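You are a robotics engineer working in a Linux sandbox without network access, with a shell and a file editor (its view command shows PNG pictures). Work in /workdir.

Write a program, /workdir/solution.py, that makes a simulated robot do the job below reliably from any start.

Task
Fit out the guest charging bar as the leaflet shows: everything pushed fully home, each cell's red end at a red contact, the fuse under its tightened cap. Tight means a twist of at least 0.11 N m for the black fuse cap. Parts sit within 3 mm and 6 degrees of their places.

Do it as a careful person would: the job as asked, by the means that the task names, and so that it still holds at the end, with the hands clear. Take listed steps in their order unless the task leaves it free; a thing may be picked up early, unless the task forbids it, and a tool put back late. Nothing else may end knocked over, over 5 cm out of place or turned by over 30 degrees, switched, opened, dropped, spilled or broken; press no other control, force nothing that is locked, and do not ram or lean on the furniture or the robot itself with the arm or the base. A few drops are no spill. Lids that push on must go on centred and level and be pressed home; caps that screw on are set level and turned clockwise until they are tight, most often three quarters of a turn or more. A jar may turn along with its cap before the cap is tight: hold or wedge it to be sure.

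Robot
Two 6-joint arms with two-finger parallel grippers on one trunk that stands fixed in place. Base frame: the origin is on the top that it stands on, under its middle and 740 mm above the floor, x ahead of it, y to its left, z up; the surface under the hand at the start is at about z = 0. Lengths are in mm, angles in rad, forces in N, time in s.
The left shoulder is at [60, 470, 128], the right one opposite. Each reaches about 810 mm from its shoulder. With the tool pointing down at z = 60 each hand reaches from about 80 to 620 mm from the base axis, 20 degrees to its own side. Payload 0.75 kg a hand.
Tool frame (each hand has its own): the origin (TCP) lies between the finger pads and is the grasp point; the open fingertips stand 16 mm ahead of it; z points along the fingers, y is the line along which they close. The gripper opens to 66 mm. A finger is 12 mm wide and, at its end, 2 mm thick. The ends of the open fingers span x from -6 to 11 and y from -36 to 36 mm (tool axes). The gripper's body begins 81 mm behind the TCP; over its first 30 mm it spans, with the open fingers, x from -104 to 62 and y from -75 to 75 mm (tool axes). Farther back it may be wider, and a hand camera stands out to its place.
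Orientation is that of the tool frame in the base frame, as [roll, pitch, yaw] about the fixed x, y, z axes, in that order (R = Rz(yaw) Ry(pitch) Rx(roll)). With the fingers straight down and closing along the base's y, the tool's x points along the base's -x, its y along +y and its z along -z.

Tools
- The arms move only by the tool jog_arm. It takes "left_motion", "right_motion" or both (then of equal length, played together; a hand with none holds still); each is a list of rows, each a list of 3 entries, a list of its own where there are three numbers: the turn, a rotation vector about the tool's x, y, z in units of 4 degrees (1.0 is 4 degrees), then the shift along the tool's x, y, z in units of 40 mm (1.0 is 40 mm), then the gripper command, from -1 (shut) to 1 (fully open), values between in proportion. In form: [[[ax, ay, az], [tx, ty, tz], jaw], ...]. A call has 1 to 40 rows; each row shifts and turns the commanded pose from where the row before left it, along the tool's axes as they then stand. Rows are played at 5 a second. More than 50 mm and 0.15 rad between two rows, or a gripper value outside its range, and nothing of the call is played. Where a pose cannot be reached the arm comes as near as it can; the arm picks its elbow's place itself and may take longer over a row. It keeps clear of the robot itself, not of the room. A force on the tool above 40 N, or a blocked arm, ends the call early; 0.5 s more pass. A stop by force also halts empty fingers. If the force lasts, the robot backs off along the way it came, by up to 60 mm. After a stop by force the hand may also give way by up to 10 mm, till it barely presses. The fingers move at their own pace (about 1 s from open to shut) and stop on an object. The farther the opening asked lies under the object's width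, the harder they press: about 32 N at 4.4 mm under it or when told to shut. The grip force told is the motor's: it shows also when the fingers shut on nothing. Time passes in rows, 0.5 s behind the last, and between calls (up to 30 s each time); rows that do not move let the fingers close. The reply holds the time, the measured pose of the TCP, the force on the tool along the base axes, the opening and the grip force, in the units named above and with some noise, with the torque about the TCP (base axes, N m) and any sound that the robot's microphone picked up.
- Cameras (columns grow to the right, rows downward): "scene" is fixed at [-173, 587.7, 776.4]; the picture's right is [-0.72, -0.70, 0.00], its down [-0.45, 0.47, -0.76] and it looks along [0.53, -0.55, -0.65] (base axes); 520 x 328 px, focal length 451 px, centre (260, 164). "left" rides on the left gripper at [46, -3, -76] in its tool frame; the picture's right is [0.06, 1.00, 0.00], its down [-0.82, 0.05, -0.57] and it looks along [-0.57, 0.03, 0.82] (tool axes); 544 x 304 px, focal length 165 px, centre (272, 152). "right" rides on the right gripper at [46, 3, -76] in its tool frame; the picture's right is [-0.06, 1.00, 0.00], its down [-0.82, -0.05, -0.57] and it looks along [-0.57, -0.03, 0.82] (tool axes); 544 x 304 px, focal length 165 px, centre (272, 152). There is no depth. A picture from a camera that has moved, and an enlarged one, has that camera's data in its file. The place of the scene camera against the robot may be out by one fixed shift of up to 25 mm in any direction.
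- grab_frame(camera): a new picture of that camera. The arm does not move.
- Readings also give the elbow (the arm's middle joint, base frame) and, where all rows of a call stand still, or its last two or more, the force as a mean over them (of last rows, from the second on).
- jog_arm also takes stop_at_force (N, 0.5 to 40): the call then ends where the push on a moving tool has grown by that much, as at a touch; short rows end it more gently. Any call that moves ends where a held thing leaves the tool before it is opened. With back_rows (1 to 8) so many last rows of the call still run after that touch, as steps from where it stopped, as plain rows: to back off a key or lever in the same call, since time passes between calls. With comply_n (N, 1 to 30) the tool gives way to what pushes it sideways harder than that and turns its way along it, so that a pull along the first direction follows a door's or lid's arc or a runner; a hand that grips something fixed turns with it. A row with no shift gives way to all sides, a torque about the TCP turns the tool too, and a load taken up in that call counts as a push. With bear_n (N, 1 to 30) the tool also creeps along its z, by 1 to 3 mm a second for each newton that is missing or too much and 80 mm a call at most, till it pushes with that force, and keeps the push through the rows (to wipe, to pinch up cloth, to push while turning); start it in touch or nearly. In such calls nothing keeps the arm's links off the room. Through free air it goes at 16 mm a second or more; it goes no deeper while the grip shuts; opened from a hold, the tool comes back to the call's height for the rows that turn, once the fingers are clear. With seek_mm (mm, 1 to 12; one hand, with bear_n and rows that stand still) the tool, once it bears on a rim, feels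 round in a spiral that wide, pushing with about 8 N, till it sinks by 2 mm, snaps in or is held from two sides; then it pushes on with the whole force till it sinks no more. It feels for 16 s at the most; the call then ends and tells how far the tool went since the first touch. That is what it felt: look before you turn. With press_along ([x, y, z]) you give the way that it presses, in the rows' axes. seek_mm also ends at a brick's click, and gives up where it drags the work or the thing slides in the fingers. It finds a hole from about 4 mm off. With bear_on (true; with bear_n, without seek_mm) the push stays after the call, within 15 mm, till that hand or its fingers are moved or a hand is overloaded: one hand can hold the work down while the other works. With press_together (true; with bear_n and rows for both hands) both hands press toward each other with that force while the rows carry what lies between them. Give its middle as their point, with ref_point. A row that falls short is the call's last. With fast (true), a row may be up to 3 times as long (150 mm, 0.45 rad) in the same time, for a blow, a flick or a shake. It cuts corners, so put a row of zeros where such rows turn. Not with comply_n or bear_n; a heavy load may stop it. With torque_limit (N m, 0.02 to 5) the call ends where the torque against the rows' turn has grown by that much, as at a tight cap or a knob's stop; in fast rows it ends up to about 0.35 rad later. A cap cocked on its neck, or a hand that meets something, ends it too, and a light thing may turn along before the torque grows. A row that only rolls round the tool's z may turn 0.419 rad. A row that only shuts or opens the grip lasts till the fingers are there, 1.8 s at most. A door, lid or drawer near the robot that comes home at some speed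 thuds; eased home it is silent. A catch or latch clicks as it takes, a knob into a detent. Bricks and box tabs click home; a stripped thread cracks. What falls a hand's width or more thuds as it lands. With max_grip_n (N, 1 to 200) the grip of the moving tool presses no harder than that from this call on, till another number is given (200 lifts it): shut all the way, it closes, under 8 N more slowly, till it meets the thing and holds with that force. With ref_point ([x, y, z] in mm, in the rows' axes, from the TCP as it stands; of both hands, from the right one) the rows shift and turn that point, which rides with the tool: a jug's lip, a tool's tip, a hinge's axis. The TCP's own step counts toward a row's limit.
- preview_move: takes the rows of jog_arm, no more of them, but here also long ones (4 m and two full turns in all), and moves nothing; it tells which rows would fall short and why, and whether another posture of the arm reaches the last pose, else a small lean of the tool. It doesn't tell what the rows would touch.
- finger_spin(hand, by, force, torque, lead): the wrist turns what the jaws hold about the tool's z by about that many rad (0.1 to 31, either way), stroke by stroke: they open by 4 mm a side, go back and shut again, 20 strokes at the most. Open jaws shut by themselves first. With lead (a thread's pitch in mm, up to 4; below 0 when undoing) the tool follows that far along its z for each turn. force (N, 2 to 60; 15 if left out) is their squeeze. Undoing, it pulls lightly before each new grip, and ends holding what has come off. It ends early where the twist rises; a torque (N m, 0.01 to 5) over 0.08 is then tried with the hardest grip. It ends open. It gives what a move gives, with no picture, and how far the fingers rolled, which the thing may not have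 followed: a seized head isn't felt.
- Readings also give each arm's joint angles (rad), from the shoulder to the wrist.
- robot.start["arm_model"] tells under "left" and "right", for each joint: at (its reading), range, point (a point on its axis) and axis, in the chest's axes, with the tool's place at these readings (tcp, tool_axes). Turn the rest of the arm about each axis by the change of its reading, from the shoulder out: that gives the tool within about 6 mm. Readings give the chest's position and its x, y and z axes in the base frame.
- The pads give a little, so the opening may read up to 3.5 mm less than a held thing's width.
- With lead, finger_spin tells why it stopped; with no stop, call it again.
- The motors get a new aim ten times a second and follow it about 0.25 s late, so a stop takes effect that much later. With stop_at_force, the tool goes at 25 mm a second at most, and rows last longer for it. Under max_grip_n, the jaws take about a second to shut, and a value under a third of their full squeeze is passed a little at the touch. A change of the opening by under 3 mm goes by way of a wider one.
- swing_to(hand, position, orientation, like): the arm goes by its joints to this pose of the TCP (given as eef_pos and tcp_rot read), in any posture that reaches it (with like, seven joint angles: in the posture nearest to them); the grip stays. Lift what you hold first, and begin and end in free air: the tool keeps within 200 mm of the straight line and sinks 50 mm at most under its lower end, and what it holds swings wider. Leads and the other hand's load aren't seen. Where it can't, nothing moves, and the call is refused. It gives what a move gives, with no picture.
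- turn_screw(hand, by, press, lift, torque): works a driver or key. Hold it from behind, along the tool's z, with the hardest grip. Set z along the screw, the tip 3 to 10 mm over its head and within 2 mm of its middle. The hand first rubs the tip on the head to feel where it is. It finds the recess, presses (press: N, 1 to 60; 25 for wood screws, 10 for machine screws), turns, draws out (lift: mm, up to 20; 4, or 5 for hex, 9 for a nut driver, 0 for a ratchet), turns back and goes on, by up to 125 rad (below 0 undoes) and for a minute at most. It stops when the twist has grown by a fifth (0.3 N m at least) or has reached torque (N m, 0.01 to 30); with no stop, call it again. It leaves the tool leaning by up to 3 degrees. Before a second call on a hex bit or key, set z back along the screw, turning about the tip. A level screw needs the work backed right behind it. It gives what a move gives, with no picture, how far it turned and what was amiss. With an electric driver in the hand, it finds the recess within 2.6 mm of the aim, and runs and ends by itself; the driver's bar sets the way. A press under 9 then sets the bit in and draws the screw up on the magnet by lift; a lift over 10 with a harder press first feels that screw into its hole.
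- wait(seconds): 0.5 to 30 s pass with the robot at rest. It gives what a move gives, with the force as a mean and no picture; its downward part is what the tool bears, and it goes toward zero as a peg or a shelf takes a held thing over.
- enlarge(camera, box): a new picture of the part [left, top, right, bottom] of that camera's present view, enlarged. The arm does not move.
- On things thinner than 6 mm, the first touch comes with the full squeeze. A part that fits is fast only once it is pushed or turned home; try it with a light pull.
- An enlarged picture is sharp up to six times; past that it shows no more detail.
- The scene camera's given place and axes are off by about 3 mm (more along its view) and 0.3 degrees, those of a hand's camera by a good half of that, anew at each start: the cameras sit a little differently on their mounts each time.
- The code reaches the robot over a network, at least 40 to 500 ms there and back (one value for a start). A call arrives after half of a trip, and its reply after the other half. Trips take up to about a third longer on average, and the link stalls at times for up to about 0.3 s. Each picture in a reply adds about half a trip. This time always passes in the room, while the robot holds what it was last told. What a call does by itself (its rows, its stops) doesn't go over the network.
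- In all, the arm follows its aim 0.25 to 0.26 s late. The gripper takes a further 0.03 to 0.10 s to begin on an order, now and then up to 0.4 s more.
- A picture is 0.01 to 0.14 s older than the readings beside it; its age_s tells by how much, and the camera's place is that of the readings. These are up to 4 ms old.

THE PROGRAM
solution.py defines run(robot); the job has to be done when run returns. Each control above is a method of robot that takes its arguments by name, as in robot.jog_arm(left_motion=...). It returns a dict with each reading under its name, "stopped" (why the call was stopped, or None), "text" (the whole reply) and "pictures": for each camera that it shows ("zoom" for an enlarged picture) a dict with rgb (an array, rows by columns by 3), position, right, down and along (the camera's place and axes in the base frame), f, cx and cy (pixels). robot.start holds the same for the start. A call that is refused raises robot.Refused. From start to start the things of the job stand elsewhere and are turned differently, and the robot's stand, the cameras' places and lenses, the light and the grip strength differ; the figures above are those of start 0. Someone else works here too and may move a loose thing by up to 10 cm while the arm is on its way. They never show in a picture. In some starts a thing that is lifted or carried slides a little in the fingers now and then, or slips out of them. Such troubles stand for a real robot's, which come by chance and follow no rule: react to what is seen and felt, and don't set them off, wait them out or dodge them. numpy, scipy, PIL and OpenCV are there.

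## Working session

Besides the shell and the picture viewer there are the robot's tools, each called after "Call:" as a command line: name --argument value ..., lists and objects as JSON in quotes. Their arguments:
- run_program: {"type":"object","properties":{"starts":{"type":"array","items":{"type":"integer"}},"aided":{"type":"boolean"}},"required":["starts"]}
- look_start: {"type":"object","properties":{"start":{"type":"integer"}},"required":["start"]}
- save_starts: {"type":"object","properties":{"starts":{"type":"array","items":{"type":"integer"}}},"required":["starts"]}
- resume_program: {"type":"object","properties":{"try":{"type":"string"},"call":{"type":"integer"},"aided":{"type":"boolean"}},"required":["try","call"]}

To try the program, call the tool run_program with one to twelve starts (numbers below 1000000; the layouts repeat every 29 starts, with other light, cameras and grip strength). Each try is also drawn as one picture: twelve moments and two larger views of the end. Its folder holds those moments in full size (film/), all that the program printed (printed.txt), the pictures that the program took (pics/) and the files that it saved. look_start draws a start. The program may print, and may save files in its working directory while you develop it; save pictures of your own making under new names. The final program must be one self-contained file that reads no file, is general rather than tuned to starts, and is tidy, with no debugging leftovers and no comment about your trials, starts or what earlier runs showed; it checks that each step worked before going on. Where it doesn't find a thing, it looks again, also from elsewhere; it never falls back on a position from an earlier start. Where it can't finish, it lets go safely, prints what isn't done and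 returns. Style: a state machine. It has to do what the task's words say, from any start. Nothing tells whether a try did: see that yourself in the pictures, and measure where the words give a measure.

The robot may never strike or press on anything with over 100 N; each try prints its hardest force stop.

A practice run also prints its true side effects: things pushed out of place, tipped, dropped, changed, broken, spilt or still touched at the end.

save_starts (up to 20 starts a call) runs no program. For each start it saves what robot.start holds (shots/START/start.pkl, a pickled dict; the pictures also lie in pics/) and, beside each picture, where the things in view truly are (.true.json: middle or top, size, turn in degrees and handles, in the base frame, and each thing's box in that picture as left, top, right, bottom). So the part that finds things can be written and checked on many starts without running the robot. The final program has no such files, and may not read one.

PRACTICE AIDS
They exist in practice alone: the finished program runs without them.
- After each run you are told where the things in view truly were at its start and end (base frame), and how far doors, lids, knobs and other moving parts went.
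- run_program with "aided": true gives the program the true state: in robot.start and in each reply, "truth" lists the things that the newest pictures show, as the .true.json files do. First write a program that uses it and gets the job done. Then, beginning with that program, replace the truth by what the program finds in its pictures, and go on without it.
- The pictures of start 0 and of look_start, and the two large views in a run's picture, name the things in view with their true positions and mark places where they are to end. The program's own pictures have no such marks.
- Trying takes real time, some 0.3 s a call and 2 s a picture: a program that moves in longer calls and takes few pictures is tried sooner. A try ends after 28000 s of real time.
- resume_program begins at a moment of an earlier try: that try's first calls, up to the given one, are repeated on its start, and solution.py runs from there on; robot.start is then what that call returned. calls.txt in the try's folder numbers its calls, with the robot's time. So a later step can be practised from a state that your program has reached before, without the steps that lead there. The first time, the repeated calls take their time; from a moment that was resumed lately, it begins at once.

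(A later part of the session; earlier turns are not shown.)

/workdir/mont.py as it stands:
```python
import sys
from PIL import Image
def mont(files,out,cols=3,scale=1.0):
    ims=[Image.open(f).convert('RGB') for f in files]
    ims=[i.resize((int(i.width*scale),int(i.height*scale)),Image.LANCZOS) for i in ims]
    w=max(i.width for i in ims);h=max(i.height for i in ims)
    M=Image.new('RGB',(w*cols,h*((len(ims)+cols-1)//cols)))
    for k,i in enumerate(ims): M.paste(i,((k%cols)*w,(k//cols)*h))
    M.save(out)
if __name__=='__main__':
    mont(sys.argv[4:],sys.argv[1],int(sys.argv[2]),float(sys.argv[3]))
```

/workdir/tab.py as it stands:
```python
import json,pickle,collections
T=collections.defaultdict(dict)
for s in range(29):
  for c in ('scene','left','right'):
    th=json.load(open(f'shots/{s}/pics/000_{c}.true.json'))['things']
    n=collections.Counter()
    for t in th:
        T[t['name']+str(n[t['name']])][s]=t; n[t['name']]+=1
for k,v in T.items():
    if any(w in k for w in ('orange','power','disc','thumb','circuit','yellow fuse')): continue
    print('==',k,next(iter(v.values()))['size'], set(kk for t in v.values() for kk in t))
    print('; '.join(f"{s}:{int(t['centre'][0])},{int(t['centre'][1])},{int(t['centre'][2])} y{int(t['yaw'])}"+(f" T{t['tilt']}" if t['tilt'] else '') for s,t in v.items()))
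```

Call:
run_program --starts '[0,2,3,4]'

```text
start 0: the program crashed; ended at 40 s after 41 calls; force stops 0; side effects: none; picture: runs/005_start0/film.png
truly, at the start (base frame, mm): ceramic fuse middle [378.0, -245.0, 20.0], turned 90.0 degrees; white usb charger middle [295.0, -12.0, 28.0], turned 90.0 degrees; black usb charger middle [266.0, 238.0, 19.0], turned 64.0 degrees; red travel adaptor middle [348.0, 0.0, 29.0], turned 90.0 degrees; silver battery charger middle [348.0, -90.0, 34.0], turned 90.0 degrees; green blanking plug middle [294.0, 88.0, 14.0], turned -89.0 degrees; yellow night light middle [291.0, -134.0, 30.0], turned -39.0 degrees; teal mini fan middle [416.0, 35.0, 55.0], turned 90.0 degrees; blue flat-pin charger middle [293.0, -250.0, 23.0], turned -178.0 degrees; purple cell middle [389.0, -185.0, 35.0], turned -90.0 degrees; purple cell middle [427.0, -185.0, 35.0], turned 90.0 degrees; black fuse cap middle [319.0, -377.0, 13.0], turned -1.0 degrees; orange case lid middle [370.0, 580.0, 9.0], turned -90.0 degrees; power bank leaflet middle [574.0, 580.0, 133.0], turned -90.0 degrees; yellow disc middle [370.0, -470.0, 13.0], turned -70.0 degrees; small parts block middle [280.0, 345.0, 10.0], turned -90.0 degrees
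truly, at the end (base frame, mm): white usb charger middle [295.0, -12.0, 28.0], turned 90.0 degrees; black usb charger middle [266.0, 238.0, 19.0], turned 64.0 degrees; red travel adaptor middle [348.0, 0.0, 29.0], turned 90.0 degrees; silver battery charger middle [348.0, -90.0, 34.0], turned 90.0 degrees; green blanking plug middle [294.0, 88.0, 14.0], turned -89.0 degrees; yellow night light middle [291.0, -134.0, 30.0], turned -39.0 degrees; teal mini fan middle [416.0, 35.0, 55.0], turned 90.0 degrees; blue flat-pin charger middle [293.0, -250.0, 23.0], turned -178.0 degrees; purple cell middle [389.0, -185.0, 35.0], turned -90.0 degrees; purple cell middle [427.0, -185.0, 35.0], turned 90.0 degrees; black fuse cap middle [319.0, -377.0, 13.0], turned -1.0 degrees; plug block middle [378.0, -40.0, 18.0], turned -90.0 degrees; small parts block middle [280.0, 345.0, 10.0], turned -90.0 degrees; charging bar leaflet middle [564.0, -56.0, 133.0], turned -89.0 degrees; orange case lid middle [370.0, 580.0, 9.0], turned -90.0 degrees; power bank leaflet middle [574.0, 580.0, 133.0], turned -90.0 degrees
34  0.2 ] F [-7.5, -12.8, -6.2] None
23.9 rt0.71 n1 r [300. -92. 200.] err [-0.1 -1.9  0.1] [-0.32 -0.23  0.21] F [-7.8, -12.6, -6.4] None
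24.8 rt1.37 n1 r [300. -93. 200.] err [ 0.  -0.5  0.6] [-0.32 -0.23  0.21] F [-2.2, -3.6, -1.1] None
25.6 rt0.91 n1 r [300. -94. 200.] err [0.  0.6 0.5] [-0.32 -0.23  0.21] F [-1.8, -1.2, 0.0] None
26.6 rt0.85 n1 r [300. -95. 200.] err [-0.2  1.3  0. ] [-0.38 -0.17  0.21] F [2.6, 4.7, 3.9] None
27.4 rt0.88 n1 r [300. -96. 200.] err [-0.8  1.3 -1.7] [-0.72 -0.    0.21] F [3.4, 7.2, 5.5] None
28.3 rt0.89 n1 r [300. -98. 200.] err [-0.7  2.5 -3.2] [-0.89  0.11  0.21] F [4.8, 7.2, 4.3] None
29.2 rt0.88 n1 r [ 300. -100.  200.] err [ 0.1  2.6 -5.5] [-1.12  0.28  0.21] F [5.6, 9.6, 3.9] None
30.1 rt1.53 n1 r [ 300. -100.  201.] err [ 0.3  2.3 -7.5] [-1.24  0.28  0.21] F [6.3, 9.6, 2.7] None
31.1 rt0.72 n1 r [ 300. -100.  202.] err [ 0.3  2.2 -8.5] [-1.24  0.28  0.21] F [2.7, 4.4, -0.4] None
31.9 rt0.81 n1 r [ 300. -100.  203.] err [ 0.2  2.  -9.3] [-1.18  0.4   0.21] F [0.7, 1.6, -2.7] None
32.9 rt0.86 n1 r [ 300. -100.  204.] err [ -0.1   1.3 -10.1] [-1.41  0.4   0.21] F [-0.5, -0.9, -3.9] None
33.7 rt0.79 n1 r [ 300. -100.  206.] err [ -0.8   0.8 -10.5] [-1.52  0.46  0.21] F [-2.8, -3.0, -6.9] None
34.6 rt0.81 n1 r [ 300. -100.  208.] err [ -0.9   0.4 -11.3] [-1.58  0.63  0.21] F [-1.6, -3.1, -6.5] None
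35.5 rt1.62 n1 r [ 300. -100.  207.] err [ -0.8   0.5 -10. ] [-1.47  0.51  0.21] F [-3.0, -3.0, -4.6] None
36.4 rt1.06 n1 r [ 300. -100.  206.] err [-0.5  0.8 -8. ] [-1.41  0.51  0.21] F [-1.2, -1.8, -3.9] None
37.3 rt0.89 n1 r [ 300. -100.  205.] err [-0.4  0.9 -6.8] [-1.41  0.4   0.21] F [1.6, 2.9, 1.4] None
38.3 rt0.84 n1 r [ 300. -100.  204.] err [ 0.3  1.6 -6. ] [-1.18  0.28  0.21] F [5.6, 9.4, 4.3] None
39.2 rt0.89 n1 r [ 300. -100.  202.] err [ 0.4  1.7 -4.4] [-1.12  0.17  0.21] F [4.8, 8.6, 4.5] None
40.1 rt0.82 n1 r [ 300. -100.  200.] err [ 0.1  1.3 -6.2] [-1.18  0.28  0.21] F [5.7, 9.7, 4.6] None
Traceback (most recent call last):
  File "solution.py", line 34, in run
    t=time.time(); r=robot.enlarge(camera='right',box=[180,0,364,103]); print('pic',time.time()-t,r['clock'])
                                                                                                  ~^^^^^^^^^
KeyError: 'clock'

start 2: the program crashed; ended at 39 s after 41 calls; force stops 0; side effects: none; picture: runs/005_start2/film.png
truly, at the start (base frame, mm): ceramic fuse middle [378.0, -245.0, 20.0], turned 90.0 degrees; white usb charger middle [348.0, 150.0, 35.0], turned 90.0 degrees; black usb charger middle [403.0, 236.0, 13.0], turned -15.0 degrees; red travel adaptor middle [302.0, 14.0, 28.0], turned -123.0 degrees; silver battery charger middle [333.0, -309.0, 23.0], turned -87.0 degrees; green blanking plug middle [451.0, -334.0, 19.0], turned -118.0 degrees; yellow night light middle [465.0, 192.0, 30.0], turned -53.0 degrees; teal mini fan middle [416.0, 35.0, 55.0], turned 90.0 degrees; blue flat-pin charger middle [297.0, 83.0, 25.0], turned -90.0 degrees; purple cell middle [395.0, -226.0, 33.0], turned -76.0 degrees; purple cell middle [460.0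, -185.0, 7.0], turned 89.0 degrees; black fuse cap middle [387.0, -333.0, 13.0], turned 165.0 degrees; plug block middle [378.0, -40.0, 18.0], turned -90.0 degrees; charging bar leaflet middle [566.0, -57.0, 133.0], turned -91.0 degrees; thumb screw middle [312.0, 313.0, 19.0], turned 90.0 degrees; thumb screw middle [268.0, 313.0, 19.0], turned 90.0 degrees
truly, at the end (base frame, mm): ceramic fuse middle [378.0, -245.0, 20.0], turned 90.0 degrees; white usb charger middle [348.0, 150.0, 35.0], turned 90.0 degrees; black usb charger middle [403.0, 236.0, 13.0], turned -15.0 degrees; red travel adaptor middle [302.0, 14.0, 28.0], turned -123.0 degrees; silver battery charger middle [333.0, -309.0, 23.0], turned -87.0 degrees; green blanking plug middle [451.0, -334.0, 19.0], turned -118.0 degrees; yellow night light middle [465.0, 192.0, 30.0], turned -53.0 degrees; teal mini fan middle [416.0, 35.0, 55.0], turned 90.0 degrees; blue flat-pin charger middle [297.0, 83.0, 25.0], turned -90.0 degrees; purple cell middle [395.0, -226.0, 33.0], turned -76.0 degrees; purple cell middle [460.0, -185.0, 7.0], turned 89.0 degrees; black fuse cap middle [387.0, -333.0, 13.0], turned 165.0 degrees; plug block middle [378.0, -40.0, 18.0], turned -90.0 degrees; yellow fuse middle [316.0, 359.0, 23.0], turned -90.0 degrees; circuit board middle [266.0, 359.0, 24.0], turned -90.0 degrees; thumb screw middle [312.0, 313.0, 19.0], turned 90.0 degrees
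[ 0.03 -0.23  0.21] F [-6.5, -12.1, -5.8] None
23.5 rt0.83 n1 r [300. -92. 200.] err [-0.1 -2.   2.7] [ 0.03 -0.23  0.21] F [-7.0, -12.6, -6.2] None
24.4 rt0.76 n1 r [300. -93. 200.] err [-0.3 -0.8  2.7] [ 0.03 -0.23  0.21] F [-3.4, -6.5, -1.3] None
25.2 rt0.68 n1 r [300. -94. 200.] err [-0.3  0.3  2.6] [ 0.03 -0.23  0.21] F [-2.0, -3.3, 1.1] None
26.1 rt0.71 n1 r [300. -95. 200.] err [-0.4  0.9  1.7] [-0.09 -0.23  0.21] F [3.3, 4.4, 4.6] None
27.0 rt1.28 n1 r [300. -96. 200.] err [-0.4  1.6  1.3] [-0.21 -0.11  0.21] F [3.3, 5.6, 4.5] None
27.8 rt0.74 n1 r [300. -98. 200.] err [-0.8  1.8 -1.4] [-0.61  0.11  0.09] F [4.0, 7.9, 3.8] None
28.7 rt0.79 n1 r [ 300. -100.  200.] err [-0.7  2.  -5.9] [-1.01  0.4  -0.03] F [5.7, 11.4, 4.1] None
29.5 rt0.72 n1 r [ 300. -100.  201.] err [-0.5  1.5 -7.6] [-1.01  0.4  -0.03] F [4.0, 6.0, 0.4] None
30.4 rt0.69 n1 r [ 300. -100.  202.] err [-0.5  1.5 -8.5] [-1.01  0.4  -0.03] F [1.0, 2.7, -2.2] None
31.2 rt0.74 n1 r [ 300. -100.  203.] err [-0.7  1.1 -9.2] [-1.01  0.4  -0.03] F [-1.3, -0.4, -5.0] None
32.0 rt1.67 n1 r [ 300. -100.  204.] err [-0.9  0.7 -9.8] [-1.18  0.46 -0.02] F [-1.4, -2.8, -5.8] None
32.9 rt0.77 n1 r [ 300. -100.  206.] err [-0.6  1.  -9.3] [-1.01  0.4  -0.02] F [-2.0, -3.2, -6.0] None
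33.7 rt0.77 n1 r [ 300. -100.  208.] err [-0.7  0.6 -9.5] [-1.12  0.52  0.04] F [-2.1, -2.3, -6.8] None
34.6 rt1.03 n1 r [ 300. -100.  207.] err [-0.6  0.6 -8.2] [-1.12  0.52  0.04] F [1.3, 1.2, -1.4] None
35.4 rt0.92 n1 r [ 300. -100.  206.] err [-0.6  0.7 -7. ] [-1.01  0.4   0.03] F [2.4, 4.2, 0.1] None
36.3 rt0.79 n1 r [ 300. -100.  205.] err [-0.4  1.1 -6.1] [-0.89  0.4   0.03] F [4.4, 5.6, 1.9] None
37.1 rt1.45 n1 r [ 300. -100.  204.] err [-0.1  1.5 -5.1] [-0.84  0.29 -0.02] F [4.8, 8.1, 3.5] None
38.0 rt0.77 n1 r [ 300. -100.  202.] err [-0.1  1.9 -3.9] [-0.72  0.23  0.04] F [6.1, 9.6, 4.9] None
38.8 rt0.68 n1 r [ 300. -100.  200.] err [-0.3  1.4 -4.8] [-0.84  0.29 -0.02] F [5.8, 10.1, 4.4] None
Traceback (most recent call last):
  File "solution.py", line 34, in run
    t=time.time(); r=robot.enlarge(camera='right',box=[180,0,364,103]); print('pic',time.time()-t,r['clock'])
                                                                                                  ~^^^^^^^^^
KeyError: 'clock'

start 3: the program crashed; ended at 37 s after 41 calls; force stops 0; side effects: none; picture: runs/005_start3/film.png
truly, at the start (base frame, mm): ceramic fuse middle [393.0, -164.0, 20.0], turned 90.0 degrees; white usb charger middle [442.0, 312.0, 13.0], turned -77.0 degrees; black usb charger middle [299.0, 189.0, 20.0], turned -92.0 degrees; red travel adaptor middle [362.0, 81.0, 29.0], turned 90.0 degrees; silver battery charger middle [362.0, -9.0, 34.0], turned 90.0 degrees; green blanking plug middle [155.0, -149.0, 19.0], turned -49.0 degrees; yellow night light middle [352.0, 311.0, 30.0], turned 107.0 degrees; teal mini fan middle [430.0, 116.0, 55.0], turned 90.0 degrees; blue flat-pin charger middle [291.0, 251.0, 23.0], turned -86.0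 degrees; purple cell middle [404.0, -104.0, 35.0], turned -90.0 degrees; purple cell middle [442.0, -104.0, 35.0], turned 90.0 degrees; black fuse cap middle [347.0, -267.0, 13.0], turned -6.0 degrees; plug block middle [392.0, 41.0, 18.0], turned -90.0 degrees; thumb screw middle [312.0, 413.0, 19.0], turned 90.0 degrees; charging bar leaflet middle [578.0, 11.0, 133.0], turned -91.0 degrees; thumb screw middle [268.0, 413.0, 19.0], turned 90.0 degrees
truly, at the end (base frame, mm): ceramic fuse middle [393.0, -164.0, 20.0], turned 90.0 degrees; white usb charger middle [442.0, 312.0, 13.0], turned -77.0 degrees; black usb charger middle [299.0, 189.0, 20.0], turned -92.0 degrees; red travel adaptor middle [362.0, 81.0, 29.0], turned 90.0 degrees; silver battery charger middle [362.0, -9.0, 34.0], turned 90.0 degrees; green blanking plug middle [155.0, -149.0, 19.0], turned -49.0 degrees; yellow night light middle [352.0, 311.0, 30.0], turned 107.0 degrees; teal mini fan middle [430.0, 116.0, 55.0], turned 90.0 degrees; blue flat-pin charger middle [291.0, 251.0, 23.0], turned -86.0 degrees; purple cell middle [404.0, -104.0, 35.0], turned -90.0 degrees; purple cell middle [442.0, -104.0, 35.0], turned 90.0 degrees; black fuse cap middle [347.0, -267.0, 13.0], turned -6.0 degrees; thumb screw middle [312.0, 413.0, 19.0], turned 90.0 degrees; thumb screw middle [268.0, 413.0, 19.0], turned 90.0 degrees; yellow fuse middle [316.0, 459.0, 23.0], turned -90.0 degrees; circuit board middle [266.0, 459.0, 24.0], turned -90.0 degrees
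 0.4 -1.   0.5] [-0.09 -0.11 -0.09] F [-4.9, -9.1, -5.4] None
21.9 rt0.77 n1 r [300. -92. 200.] err [ 0.7 -1.7  3.1] [ 0.21 -0.29 -0.09] F [-6.2, -11.9, -5.4] None
22.7 rt1.51 n1 r [300. -93. 200.] err [ 0.9 -0.2  3.6] [ 0.32 -0.29 -0.09] F [-0.3, -3.0, -1.0] None
23.5 rt0.67 n1 r [300. -94. 200.] err [0.8 0.7 3.3] [ 0.32 -0.29 -0.09] F [2.9, 3.9, 4.3] None
24.4 rt0.73 n1 r [300. -95. 200.] err [0.5 1.  2.1] [ 0.09 -0.17 -0.09] F [2.7, 5.2, 4.2] None
25.2 rt0.64 n1 r [300. -96. 200.] err [0.  1.2 0.8] [-0.09  0.   -0.09] F [3.9, 6.3, 4.4] None
26.1 rt0.69 n1 r [300. -98. 200.] err [-0.7  2.  -1.7] [-0.49  0.23 -0.09] F [4.8, 9.1, 3.9] None
26.9 rt0.70 n1 r [ 300. -100.  200.] err [-0.5  2.2 -4.9] [-0.89  0.52 -0.2 ] F [6.1, 11.1, 3.8] None
27.7 rt1.34 n1 r [ 300. -100.  201.] err [-0.3  1.9 -6.2] [-0.89  0.52 -0.2 ] F [3.6, 7.5, 2.3] None
28.6 rt0.75 n1 r [ 300. -100.  202.] err [ 0.   1.7 -7.1] [-0.89  0.52 -0.2 ] F [1.3, 5.2, -1.0] None
29.4 rt0.73 n1 r [ 300. -100.  203.] err [ 0.   1.5 -8. ] [-0.89  0.4  -0.2 ] F [2.2, 5.2, -1.6] None
30.2 rt1.10 n1 r [ 300. -100.  204.] err [-0.2  1.1 -8.8] [-0.89  0.52 -0.2 ] F [-0.1, 1.2, -4.1] None
31.1 rt0.83 n1 r [ 300. -100.  206.] err [-0.5  0.7 -9.5] [-1.01  0.57 -0.2 ] F [-1.8, -1.8, -6.0] None
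31.9 rt0.83 n1 r [ 300. -100.  208.] err [-0.2  0.7 -9.3] [-0.89  0.52 -0.2 ] F [0.0, -0.8, -4.6] None
32.8 rt1.68 n1 r [ 300. -100.  207.] err [-0.2  0.7 -8. ] [-0.89  0.52 -0.2 ] F [1.4, 0.1, -4.8] None
33.6 rt0.87 n1 r [ 300. -100.  206.] err [-0.3  0.8 -6.7] [-0.89  0.52 -0.2 ] F [3.9, 6.3, 0.6] None
34.4 rt0.78 n1 r [ 300. -100.  205.] err [-0.3  0.7 -5.6] [-0.89  0.52 -0.2 ] F [6.5, 9.6, 3.2] None
35.3 rt0.73 n1 r [ 300. -100.  204.] err [-0.2  0.9 -4.6] [-0.84  0.4  -0.2 ] F [4.9, 7.6, 2.8] None
36.1 rt0.69 n1 r [ 300. -100.  202.] err [-0.1  1.2 -4.5] [-0.84  0.4  -0.2 ] F [6.3, 9.9, 3.8] None
37.0 rt0.74 n1 r [ 300. -100.  200.] err [-0.1  0.8 -3.9] [-0.84  0.4  -0.2 ] F [6.3, 10.2, 4.0] None
Traceback (most recent call last):
  File "solution.py", line 34, in run
    t=time.time(); r=robot.enlarge(camera='right',box=[180,0,364,103]); print('pic',time.time()-t,r['clock'])
                                                                                                  ~^^^^^^^^^
KeyError: 'clock'

start 4: the program crashed; ended at 46 s after 41 calls; force stops 0; side effects: none; picture: runs/005_start4/film.png
truly, at the start (base frame, mm): ceramic fuse middle [378.0, -245.0, 20.0], turned 90.0 degrees; white usb charger middle [332.0, 225.0, 13.0], turned -17.0 degrees; black usb charger middle [348.0, 75.0, 35.0], turned 90.0 degrees; red travel adaptor middle [348.0, 0.0, 29.0], turned 90.0 degrees; silver battery charger middle [348.0, -90.0, 34.0], turned 90.0 degrees; green blanking plug middle [426.0, -348.0, 19.0], turned -29.0 degrees; yellow night light middle [426.0, 196.0, 30.0], turned 31.0 degrees; teal mini fan middle [416.0, 35.0, 55.0], turned 90.0 degrees; blue flat-pin charger middle [297.0, 173.0, 29.0], turned 30.0 degrees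; purple cell middle [389.0, -185.0, 35.0], turned -90.0 degrees; purple cell middle [427.0, -185.0, 35.0], turned 90.0 degrees; black fuse cap middle [313.0, -373.0, 13.0], turned 123.0 degrees; plug block middle [378.0, -40.0, 18.0], turned -90.0 degrees; charging bar leaflet middle [579.0, -60.0, 133.0], turned -90.0 degrees; yellow disc middle [370.0, -470.0, 13.0], turned -70.0 degrees; thumb screw middle [312.0, 313.0, 19.0], turned 90.0 degrees
truly, at the end (base frame, mm): ceramic fuse middle [378.0, -245.0, 20.0], turned 90.0 degrees; white usb charger middle [332.0, 225.0, 13.0], turned -17.0 degrees; black usb charger middle [348.0, 75.0, 35.0], turned 90.0 degrees; red travel adaptor middle [348.0, 0.0, 29.0], turned 90.0 degrees; silver battery charger middle [348.0, -90.0, 34.0], turned 90.0 degrees; green blanking plug middle [426.0, -348.0, 19.0], turned -29.0 degrees; yellow night light middle [426.0, 196.0, 30.0], turned 31.0 degrees; teal mini fan middle [416.0, 35.0, 55.0], turned 90.0 degrees; blue flat-pin charger middle [297.0, 173.0, 29.0], turned 30.0 degrees; purple cell middle [389.0, -185.0, 35.0], turned -90.0 degrees; purple cell middle [427.0, -185.0, 35.0], turned 90.0 degrees; black fuse cap middle [313.0, -373.0, 13.0], turned 123.0 degrees; plug block middle [378.0, -40.0, 18.0], turned -90.0 degrees; yellow fuse middle [316.0, 359.0, 23.0], turned -90.0 degrees; circuit board middle [266.0, 359.0, 24.0], turned -90.0 degrees; thumb screw middle [312.0, 313.0, 19.0], turned 90.0 degrees
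 [-0.03 -0.23  0.09] F [-7.1, -13.8, -6.2] None
26.9 rt0.81 n1 r [300. -92. 200.] err [-0.1 -1.9  1.4] [-0.09 -0.11  0.09] F [-7.1, -13.5, -6.2] None
28.1 rt0.90 n1 r [300. -93. 200.] err [ 0.  -0.6  1.4] [-0.09 -0.23  0.21] F [-4.7, -7.8, -3.6] None
29.1 rt1.46 n1 r [300. -94. 200.] err [0.  0.4 1.4] [-0.09 -0.11  0.21] F [0.0, -0.2, 0.4] None
30.1 rt0.75 n1 r [300. -95. 200.] err [-0.1  1.4  1.3] [-0.09 -0.11  0.21] F [1.4, 1.9, 2.9] None
31.1 rt0.78 n1 r [300. -96. 200.] err [-0.3  1.4 -0.3] [-0.38 -0.    0.21] F [4.1, 8.3, 4.1] None
32.1 rt0.89 n1 r [300. -98. 200.] err [-0.2  1.9 -2.4] [-0.61  0.17  0.21] F [4.4, 9.6, 5.3] None
33.1 rt0.99 n1 r [ 300. -100.  200.] err [ 0.2  2.4 -5.8] [-0.89  0.4   0.09] F [5.5, 10.1, 5.3] None
34.1 rt0.97 n1 r [ 300. -100.  201.] err [ 0.5  2.  -6.9] [-1.01  0.4   0.09] F [5.4, 9.4, 2.6] None
35.1 rt1.95 n1 r [ 300. -100.  202.] err [ 0.5  1.9 -7.9] [-1.01  0.4   0.09] F [2.6, 3.7, -1.6] None
36.0 rt0.89 n1 r [ 300. -100.  203.] err [-0.1  1.1 -8.5] [-1.12  0.51  0.1 ] F [-0.6, 0.6, -2.9] None
37.0 rt0.79 n1 r [ 300. -100.  204.] err [-0.1  1.  -9.2] [-1.12  0.51  0.1 ] F [0.2, 1.0, -4.1] None
38.0 rt1.22 n1 r [ 300. -100.  206.] err [ -0.5   0.3 -10.2] [-1.29  0.69  0.1 ] F [-2.2, -2.9, -5.9] None
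39.0 rt0.93 n1 r [ 300. -100.  208.] err [-0.2  0.5 -9.5] [-1.18  0.57  0.1 ] F [-2.8, -3.4, -6.7] None
40.0 rt0.91 n1 r [ 300. -100.  207.] err [-0.1  0.6 -8. ] [-1.18  0.57  0.1 ] F [-1.0, -0.4, -3.7] None
41.0 rt1.50 n1 r [ 300. -100.  206.] err [-0.1  0.4 -6.7] [-1.07  0.46  0.1 ] F [0.4, 0.9, -1.3] None
42.0 rt0.90 n1 r [ 300. -100.  205.] err [ 0.3  0.9 -5.5] [-1.01  0.4   0.09] F [4.4, 8.6, 3.1] None
43.0 rt0.86 n1 r [ 300. -100.  204.] err [ 0.7  1.5 -5.6] [-0.78  0.29  0.09] F [6.2, 9.7, 4.9] None
44.0 rt0.86 n1 r [ 300. -100.  202.] err [ 0.7  1.5 -5.4] [-0.89  0.29  0.09] F [5.9, 9.6, 4.3] None
45.0 rt0.82 n1 r [ 300. -100.  200.] err [ 0.8  1.4 -5.7] [-0.89  0.29  0.09] F [7.0, 10.5, 5.1] None
Traceback (most recent call last):
  File "solution.py", line 34, in run
    t=time.time(); r=robot.enlarge(camera='right',box=[180,0,364,103]); print('pic',time.time()-t,r['clock'])
                                                                                                  ~^^^^^^^^^
KeyError: 'clock'
```

```bash
cd /workdir; ls runs; cat runs/*_start0/printed.txt | cut -c1-170; for s in 2 3 4; do head -1 runs/*_start$s/printed.txt; tail -1 runs/*_start$s/printed.txt; done
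```

```text
002_start1
004_start1
005_start0
005_start2
005_start3
005_start4
cpu 2 Wed Dec 23 13:26:11 2026
1.6 rt1.24 n5 l [300. 400. 250.] err [ 4.9 -0.3 -1.6] [0.32 0.   0.21] F [10.2, -2.4, 4.5] None
4.1 rt1.36 n9 r [ 300. -100.  200.] err [-0.4 -1.3  1.1] [-0.32 -0.23  0.26] F [-7.8, -11.7, -5.8] None
5.0 rt0.49 n1 r [ 300. -100.  200.] err [-0.2 -0.4  1. ] [-0.32 -0.23  0.26] F [-7.2, -11.1, -5.7] None
7.9 rt1.42 n11 r [ 300. -100.  200.] err [-0.1  0.   1.2] [-0.21 -0.23  0.26] F [-5.9, -9.5, -3.8] None
8.8 rt1.23 n1 r [ 301. -100.  200.] err [-1.   0.1  0.8] [-0.32 -0.23  0.26] F [-7.3, -11.7, -4.8] None
9.7 rt0.71 n1 r [ 302. -100.  200.] err [-2.   0.2  1.1] [-0.32 -0.23  0.26] F [-8.2, -11.5, -6.8] None
10.5 rt0.82 n1 r [ 303. -100.  200.] err [-1.7  0.4  0.7] [-0.32 -0.23  0.21] F [-7.6, -12.0, -5.3] None
11.4 rt0.77 n1 r [ 304. -100.  200.] err [-2.5  0.4  0.8] [-0.32 -0.23  0.21] F [-8.1, -11.0, -5.5] None
12.3 rt0.78 n1 r [ 306. -100.  200.] err [-2.5 -0.3  0.9] [-0.32 -0.23  0.21] F [-7.9, -11.9, -4.8] None
13.2 rt0.81 n1 r [ 308. -100.  200.] err [-1.6 -0.1  0.4] [-0.21 -0.29  0.21] F [-9.0, -11.1, -5.4] None
14.1 rt1.46 n1 r [ 307. -100.  200.] err [-0.5  0.   0.5] [-0.21 -0.29  0.21] F [-4.9, -6.5, -2.4] None
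15.0 rt0.79 n1 r [ 306. -100.  200.] err [0.5 0.  0.4] [-0.21 -0.29  0.21] F [-0.8, -3.1, 0.4] None
15.9 rt0.86 n1 r [ 305. -100.  200.] err [1.4 0.1 0.3] [-0.32 -0.29  0.21] F [-0.6, -3.9, 0.2] None
16.8 rt0.79 n1 r [ 304. -100.  200.] err [1.3 0.6 0.5] [-0.32 -0.23  0.21] F [3.0, 2.6, 3.5] None
17.7 rt0.71 n1 r [ 302. -100.  200.] err [ 1.5  1.4 -0.4] [-0.38 -0.23  0.32] F [4.1, 4.5, 3.5] None
18.5 rt1.01 n1 r [ 300. -100.  200.] err [ 0.8  0.5 -3.9] [-0.84  0.11  0.26] F [5.2, 6.5, 4.5] None
19.4 rt1.32 n1 r [300. -99. 200.] err [ 0.5 -0.3 -3.9] [-0.89  0.11  0.26] F [1.0, -1.1, -0.8] None
20.3 rt0.72 n1 r [300. -98. 200.] err [ 0.5 -1.3 -3.8] [-0.84  0.11  0.26] F [-3.4, -6.6, -3.5] None
21.2 rt0.77 n1 r [300. -97. 200.] err [ 0.2 -1.2 -3.1] [-0.72  0.11  0.32] F [-6.5, -9.2, -4.7] None
22.1 rt0.78 n1 r [300. -96. 200.] err [ 0.2 -0.8 -1.9] [-0.49 -0.12  0.21] F [-6.2, -10.8, -4.9] None
23.0 rt0.76 n1 r [300. -94. 200.] err [ 0.5 -1.4  0.6] [-0.32 -0.34  0.2 ] F [-7.5, -12.8, -6.2] None
23.9 rt0.71 n1 r [300. -92. 200.] err [-0.1 -1.9  0.1] [-0.32 -0.23  0.21] F [-7.8, -12.6, -6.4] None
24.8 rt1.37 n1 r [300. -93. 200.] err [ 0.  -0.5  0.6] [-0.32 -0.23  0.21] F [-2.2, -3.6, -1.1] None
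25.6 rt0.91 n1 r [300. -94. 200.] err [0.  0.6 0.5] [-0.32 -0.23  0.21] F [-1.8, -1.2, 0.0] None
26.6 rt0.85 n1 r [300. -95. 200.] err [-0.2  1.3  0. ] [-0.38 -0.17  0.21] F [2.6, 4.7, 3.9] None
27.4 rt0.88 n1 r [300. -96. 200.] err [-0.8  1.3 -1.7] [-0.72 -0.    0.21] F [3.4, 7.2, 5.5] None
28.3 rt0.89 n1 r [300. -98. 200.] err [-0.7  2.5 -3.2] [-0.89  0.11  0.21] F [4.8, 7.2, 4.3] None
29.2 rt0.88 n1 r [ 300. -100.  200.] err [ 0.1  2.6 -5.5] [-1.12  0.28  0.21] F [5.6, 9.6, 3.9] None
30.1 rt1.53 n1 r [ 300. -100.  201.] err [ 0.3  2.3 -7.5] [-1.24  0.28  0.21] F [6.3, 9.6, 2.7] None
31.1 rt0.72 n1 r [ 300. -100.  202.] err [ 0.3  2.2 -8.5] [-1.24  0.28  0.21] F [2.7, 4.4, -0.4] None
31.9 rt0.81 n1 r [ 300. -100.  203.] err [ 0.2  2.  -9.3] [-1.18  0.4   0.21] F [0.7, 1.6, -2.7] None
32.9 rt0.86 n1 r [ 300. -100.  204.] err [ -0.1   1.3 -10.1] [-1.41  0.4   0.21] F [-0.5, -0.9, -3.9] None
33.7 rt0.79 n1 r [ 300. -100.  206.] err [ -0.8   0.8 -10.5] [-1.52  0.46  0.21] F [-2.8, -3.0, -6.9] None
34.6 rt0.81 n1 r [ 300. -100.  208.] err [ -0.9   0.4 -11.3] [-1.58  0.63  0.21] F [-1.6, -3.1, -6.5] None
35.5 rt1.62 n1 r [ 300. -100.  207.] err [ -0.8   0.5 -10. ] [-1.47  0.51  0.21] F [-3.0, -3.0, -4.6] None
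36.4 rt1.06 n1 r [ 300. -100.  206.] err [-0.5  0.8 -8. ] [-1.41  0.51  0.21] F [-1.2, -1.8, -3.9] None
37.3 rt0.89 n1 r [ 300. -100.  205.] err [-0.4  0.9 -6.8] [-1.41  0.4   0.21] F [1.6, 2.9, 1.4] None
38.3 rt0.84 n1 r [ 300. -100.  204.] err [ 0.3  1.6 -6. ] [-1.18  0.28  0.21] F [5.6, 9.4, 4.3] None
39.2 rt0.89 n1 r [ 300. -100.  202.] err [ 0.4  1.7 -4.4] [-1.12  0.17  0.21] F [4.8, 8.6, 4.5] None
40.1 rt0.82 n1 r [ 300. -100.  200.] err [ 0.1  1.3 -6.2] [-1.18  0.28  0.21] F [5.7, 9.7, 4.6] None
Traceback (most recent call last):
  File "solution.py", line 34, in run
    t=time.time(); r=robot.enlarge(camera='right',box=[180,0,364,103]); print('pic',time.time()-t,r['clock'])
                                                                                                  ~^^^^^^^^^
KeyError: 'clock'
cpu 2 Wed Dec 23 13:26:07 2026
KeyError: 'clock'
cpu 2 Wed Dec 23 13:26:07 2026
KeyError: 'clock'
cpu 2 Wed Dec 23 13:26:07 2026
KeyError: 'clock'
```

```bash
mkdir -p /workdir/dev; cd /workdir
cat > dev/rb0.py <<'E'
import numpy as np, time, os, pickle
from scipy.spatial.transform import Rotation as Ro
np.set_printoptions(precision=2,suppress=True,linewidth=200)
D=np.diag([-1.,1,-1])
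def rz(a): return Ro.from_euler('z',a,degrees=True).as_matrix()
def ry(a): return Ro.from_euler('y',a,degrees=True).as_matrix()
def rx(a): return Ro.from_euler('x',a,degrees=True).as_matrix()
class RB:
    def __init__(s,robot):
        s.robot=robot; s.r=robot.start; s.cmd={h:s.pose(h) for h in('left','right')}; s.f=open('log.txt','w'); s.shots=[]; s.hist=[]
        s.cam={}
        for h in ('left','right'):
            p,R=s.pose(h); c=robot.start['pictures'][h]
            s.cam[h]=(R.T@(c['position']-p),R.T@np.array([c['right'],c['down'],c['along']]).T)
    def log(s,*a): print(*a,file=s.f,flush=True)
    def pose(s,h):
        return np.array(s.r[h+'_eef_pos']),Ro.from_euler('xyz',s.r[h+'_tcp_rot']).as_matrix()
    def go(s,h,p,R,jaw=1,hold=0,step=30,**kw):
        p0,R0=s.cmd[h]; p=np.array(p,float)
        rv=Ro.from_matrix(R0.T@R).as_rotvec()
        n=max(1,int(np.ceil(max(np.linalg.norm(p-p0)/step,np.linalg.norm(rv)/0.12))))
        rows=[];Rc=R0
        for i in range(n):
            rows.append([list(rv/n/np.radians(4)),list(Rc.T@(p-p0)/n/40),jaw]); Rc=Rc@Ro.from_rotvec(rv/n).as_matrix()
        rows+=[[[0,0,0],[0,0,0],jaw]]*hold
        t=time.time()
        r=s.r=s.robot.jog_arm(**{h+'_motion':rows},**kw); s.cmd[h]=(p,R)
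        pm,Rm=s.pose(h); s.hist.append((h,p,R,{k:v for k,v in r.items() if k!='pictures'}))
        s.log(f"{r['clock']:.1f} rt{time.time()-t:.2f} n{len(rows)}",h[0],p,'err',pm-p,np.degrees(Ro.from_matrix(Rm@R.T).as_rotvec()),'F',r[h+'_force'],r['stopped'])
        return r
    def zoom(s,h,tgt,rad,tag=''):
        if h=='scene':
            c=s.robot.start['pictures']['scene']; pc=c['position']; Rc=np.array([c['right'],c['down'],c['along']]).T
        else:
            c=s.robot.start['pictures'][h]; p,R=s.pose(h); pc=p+R@s.cam[h][0]; Rc=R@s.cam[h][1]
        H,W=c['rgb'].shape[:2]
        v=Rc.T@(np.array(tgt)-pc); u=c['f']*v[:2]/v[2]+[c['cx'],c['cy']]
        hh=min(max(c['f']*rad/v[2],H/12),H/2); hw=hh*W/H
        u=np.clip(u,[hw,hh],[W-hw,H-hh]); t=time.time()
        r=s.robot.enlarge(camera=h,box=[float(x) for x in(u[0]-hw,u[1]-hh,u[0]+hw,u[1]+hh)])
        s.log('pic',len(s.shots),tag,f'{time.time()-t:.2f}',r['text'][:20])
        s.shots.append(dict(pic=r['pictures']['zoom'],hand=h,tag=tag,read={k:v for k,v in s.r.items() if k!='pictures'},truth=r.get('truth')))
        return r
    def view(s,h,tgt,yaw,tilt,dist,rad,tag='',dx=0):
        R=rz(yaw)@ry(-tilt)@D
        p=np.array(tgt)-R[:,2]*dist-R[:,0]*dx
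        s.go(h,p,R); return s.zoom(h,tgt,rad,tag)
    def save(s):
        pickle.dump(dict(shots=s.shots,hist=s.hist,start=s.robot.start),open('data.pkl','wb'))
E
cat > solution.py <<'E'
import sys; sys.path.insert(0,'/workdir/dev')
from rb0 import *
def run(robot):
    s=RB(robot); t0=time.time()
    T={t['name']:np.array(t['centre']) for t in robot.start['truth']}
    s.log(list(T))
    s.go('left',[300,400,250],D); s.go('right',[300,-400,250],D)
    def up(h):
        p,R=s.cmd[h]; s.go(h,[p[0],p[1],170],R)
    def tour(h,n,c,views):
        sg=1 if h=='right' else -1
        for yaw,tilt,dist,rad in views:
            R=rz(sg*yaw)@ry(-tilt)@D; p=c-R[:,2]*dist
            up(h); s.go(h,[p[0],p[1],170],R)
            s.view(h,c,sg*yaw,tilt,dist,rad,n)
        up(h)
    by=T['teal mini fan'][1]-75; bx=T['teal mini fan'][0]-38
    if abs(by-11)<3 and bx<426:
        for n in ('white usb charger','black usb charger','red travel adaptor','teal mini fan','yellow night light'):
            tour('left',n,T[n],[(0,10,85,45),(80,30,85,45)])
        for y in (by+200,by+120): tour('left','bar',np.array([bx-140,y,30]),[(0,0,90,60)])
        s.go('left',[300,400,250],D)
        for n in ('silver battery charger','purple cell','blue flat-pin charger','green blanking plug','black fuse cap'):
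            tour('right',n,T[n],[(0,10,75,42),(80,35,80,42)])
        tour('right','fuse',np.array([bx-6,by-205,25]),[(0,20,60,25)])
        tour('right','holder',np.array([bx-140,by-195,35]),[(0,0,60,45),(80,40,70,40),(0,40,70,40)])
    else:
        for n in T:
            if n in('silver battery charger','red travel adaptor','white usb charger','yellow night light') and T[n][1]>by+240:
                tour('left',n,T[n],[(0,0,80,45),(0,50,80,45),(70,50,80,45),(-50,50,80,45)])
    s.save(); print(time.time()-t0)
E
```

```text
(no output)
```

Call:
run_program --starts '[25,22,6]' --aided true

```text
start 25: the program ran to its end; ended at 186 s after 121 calls; force stops 0; side effects: none; picture: runs/006_start25/film.png
truly, at the start (base frame, mm): ceramic fuse middle [415.0, -193.0, 20.0], turned 89.0 degrees; white usb charger middle [396.0, 202.0, 35.0], turned 89.0 degrees; black usb charger middle [394.0, 127.0, 35.0], turned 89.0 degrees; red travel adaptor middle [392.0, 52.0, 29.0], turned 89.0 degrees; silver battery charger middle [389.0, -38.0, 34.0], turned 89.0 degrees; green blanking plug middle [498.0, -314.0, 19.0], turned 131.0 degrees; yellow night light middle [359.0, 280.0, 30.0], turned -130.0 degrees; teal mini fan middle [461.0, 86.0, 55.0], turned 89.0 degrees; blue flat-pin charger middle [409.0, -253.0, 23.0], turned 167.0 degrees; purple cell middle [428.0, -134.0, 35.0], turned -91.0 degrees; purple cell middle [466.0, -135.0, 35.0], turned 89.0 degrees; black fuse cap middle [314.0, -286.0, 13.0], turned -35.0 degrees; plug block middle [421.0, 12.0, 18.0], turned -91.0 degrees; charging bar leaflet middle [623.0, -11.0, 133.0], turned -92.0 degrees; thumb screw middle [318.0, 363.0, 19.0], turned 90.0 degrees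; thumb screw middle [362.0, 363.0, 19.0], turned 90.0 degrees
truly, at the end (base frame, mm): ceramic fuse middle [415.0, -193.0, 20.0], turned 89.0 degrees; white usb charger middle [396.0, 202.0, 35.0], turned 89.0 degrees; black usb charger middle [394.0, 127.0, 35.0], turned 89.0 degrees; red travel adaptor middle [392.0, 52.0, 29.0], turned 89.0 degrees; silver battery charger middle [389.0, -38.0, 34.0], turned 89.0 degrees; green blanking plug middle [498.0, -314.0, 19.0], turned 131.0 degrees; yellow night light middle [359.0, 280.0, 30.0], turned -130.0 degrees; teal mini fan middle [461.0, 86.0, 55.0], turned 89.0 degrees; blue flat-pin charger middle [409.0, -253.0, 23.0], turned 167.0 degrees; purple cell middle [428.0, -134.0, 35.0], turned -91.0 degrees; purple cell middle [466.0, -135.0, 35.0], turned 89.0 degrees; black fuse cap middle [314.0, -286.0, 13.0], turned -35.0 degrees; circuit board middle [316.0, 409.0, 24.0], turned -90.0 degrees; thumb screw middle [318.0, 363.0, 19.0], turned 90.0 degrees; yellow fuse middle [366.0, 409.0, 23.0], turned -90.0 degrees; thumb screw middle [362.0, 363.0, 19.0], turned 90.0 degrees
172.26788520812988

start 22: the program ran to its end; ended at 58 s after 36 calls; force stops 0; side effects: none; picture: runs/006_start22/film.png
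truly, at the start (base frame, mm): white usb charger middle [345.0, 225.0, 28.0], turned 90.0 degrees; black usb charger middle [518.0, 145.0, 21.0], turned -90.0 degrees; red travel adaptor middle [398.0, 100.0, 29.0], turned 90.0 degrees; silver battery charger middle [464.0, 337.0, 29.0], turned 117.0 degrees; green blanking plug middle [342.0, -58.0, 14.0], turned -90.0 degrees; yellow night light middle [376.0, 335.0, 30.0], turned -129.0 degrees; teal mini fan middle [466.0, 135.0, 55.0], turned 90.0 degrees; blue flat-pin charger middle [348.0, -164.0, 28.0], turned 31.0 degrees; purple cell middle [440.0, -85.0, 35.0], turned -90.0 degrees; purple cell middle [478.0, -85.0, 35.0], turned 90.0 degrees; black fuse cap middle [462.0, -223.0, 13.0], turned 142.0 degrees; plug block middle [428.0, 60.0, 18.0], turned -90.0 degrees; charging bar leaflet middle [629.0, 40.0, 133.0], turned -90.0 degrees; thumb screw middle [318.0, 413.0, 19.0], turned 90.0 degrees; blue disc middle [290.0, -370.0, 16.0], turned -70.0 degrees; thumb screw middle [362.0, 413.0, 19.0], turned 90.0 degrees
truly, at the end (base frame, mm): white usb charger middle [345.0, 225.0, 28.0], turned 90.0 degrees; black usb charger middle [518.0, 145.0, 21.0], turned -90.0 degrees; red travel adaptor middle [398.0, 100.0, 29.0], turned 90.0 degrees; silver battery charger middle [464.0, 337.0, 29.0], turned 117.0 degrees; green blanking plug middle [342.0, -58.0, 14.0], turned -90.0 degrees; yellow night light middle [376.0, 335.0, 30.0], turned -129.0 degrees; teal mini fan middle [466.0, 135.0, 55.0], turned 90.0 degrees; blue flat-pin charger middle [348.0, -164.0, 28.0], turned 31.0 degrees; purple cell middle [440.0, -85.0, 35.0], turned -90.0 degrees; purple cell middle [478.0, -85.0, 35.0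], turned 90.0 degrees; black fuse cap middle [462.0, -223.0, 13.0], turned 142.0 degrees; thumb screw middle [318.0, 413.0, 19.0], turned 90.0 degrees; thumb screw middle [362.0, 413.0, 19.0], turned 90.0 degrees; small parts block middle [330.0, 445.0, 10.0], turned -90.0 degrees; circuit board middle [316.0, 459.0, 24.0], turned -90.0 degrees; yellow fuse middle [366.0, 459.0, 23.0], turned -90.0 degrees
58.461650133132935

start 6: the program ran to its end; ended at 53 s after 36 calls; force stops 0; side effects: none; picture: runs/006_start6/film.png
truly, at the start (base frame, mm): ceramic fuse middle [428.0, -195.0, 20.0], turned 90.0 degrees; white usb charger middle [384.0, 283.0, 13.0], turned -81.0 degrees; black usb charger middle [347.0, 28.0, 31.0], turned -111.0 degrees; red travel adaptor middle [458.0, 282.0, 18.0], turned -7.0 degrees; silver battery charger middle [398.0, -40.0, 34.0], turned 90.0 degrees; yellow night light middle [341.0, 103.0, 30.0], turned -8.0 degrees; teal mini fan middle [466.0, 85.0, 55.0], turned 90.0 degrees; blue flat-pin charger middle [347.0, -123.0, 25.0], turned -90.0 degrees; purple cell middle [439.0, -135.0, 35.0], turned -90.0 degrees; purple cell middle [478.0, -173.0, 33.0], turned -90.0 degrees; black fuse cap middle [388.0, -321.0, 13.0], turned 74.0 degrees; plug block middle [428.0, 10.0, 18.0], turned -90.0 degrees; thumb screw middle [318.0, 363.0, 19.0], turned 90.0 degrees; thumb screw middle [362.0, 363.0, 19.0], turned 90.0 degrees; charging bar leaflet middle [616.0, -4.0, 133.0], turned -92.0 degrees; circuit board middle [316.0, 409.0, 24.0], turned -90.0 degrees
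truly, at the end (base frame, mm): ceramic fuse middle [428.0, -195.0, 20.0], turned 90.0 degrees; white usb charger middle [384.0, 283.0, 13.0], turned -81.0 degrees; black usb charger middle [347.0, 28.0, 31.0], turned -111.0 degrees; red travel adaptor middle [458.0, 282.0, 18.0], turned -7.0 degrees; silver battery charger middle [398.0, -40.0, 34.0], turned 90.0 degrees; green blanking plug middle [470.0, -286.0, 19.0], turned -6.0 degrees; yellow night light middle [341.0, 103.0, 30.0], turned -8.0 degrees; teal mini fan middle [466.0, 85.0, 55.0], turned 90.0 degrees; blue flat-pin charger middle [347.0, -123.0, 25.0], turned -90.0 degrees; purple cell middle [439.0, -135.0, 35.0], turned -90.0 degrees; purple cell middle [478.0, -173.0, 33.0], turned -90.0 degrees; black fuse cap middle [388.0, -321.0, 13.0], turned 74.0 degrees; thumb screw middle [362.0, 363.0, 19.0], turned 90.0 degrees; thumb screw middle [318.0, 363.0, 19.0], turned 90.0 degrees; yellow fuse middle [366.0, 409.0, 23.0], turned -90.0 degrees; small parts block middle [330.0, 395.0, 10.0], turned -90.0 degrees
54.760714054107666
```

```bash
cd /workdir; ls runs/006_start25; grep pic runs/006_start25/log.txt | cut -c1-50| tr '\n' ';'; python3 mont.py /tmp/m.jpg 3 1 $(ls runs/006_start25/pics/*zoom*.png | head -12);  python3 mont.py /tmp/m2.jpg 3 1 $(ls runs/006_start25/pics/*zoom*.png | tail -n +13)
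```

```text
calls.txt
data.pkl
film
film.png
log.txt
pics
printed.txt
solution.py
pic 0 white usb charger 0.96 3.36 times; it has a;pic 1 white usb charger 1.53 3.30 times; it has a;pic 2 black usb charger 0.97 3.36 times; it has a;pic 3 black usb charger 0.94 3.27 times; it has a;pic 4 red travel adaptor 1.00 3.38 times; it has a;pic 5 red travel adaptor 1.13 3.28 times; it has a;pic 6 teal mini fan 1.02 3.33 times; it has a;pic 7 teal mini fan 1.13 3.27 times; it has a;pic 8 yellow night light 0.90 3.32 times; it has a;pic 9 yellow night light 0.90 3.25 times; it has a;pic 10 bar 0.90 2.59 times; it has a;pic 11 bar 0.92 2.57 times; it has a;pic 12 silver battery charger 1.33 3.43 times; it ;pic 13 silver battery charger 1.08 3.44 times; it ;pic 14 purple cell 0.93 3.40 times; it has a;pic 15 purple cell 0.85 3.42 times; it has a;pic 16 blue flat-pin charger 0.73 3.44 times; it h;pic 17 blue flat-pin charger 0.86 3.41 times; it h;pic 18 green blanking plug 0.77 3.43 times; it has;pic 19 green blanking plug 1.20 3.46 times; it has;pic 20 black fuse cap 1.16 3.34 times; it has a;pic 21 black fuse cap 0.90 3.47 times; it has a;pic 22 fuse 0.99 5.26 times; it has a;pic 23 holder 0.91 2.94 times; it has a;pic 24 holder 1.30 3.41 times; it has a;pic 25 holder 0.91 3.42 times; it has a;
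```

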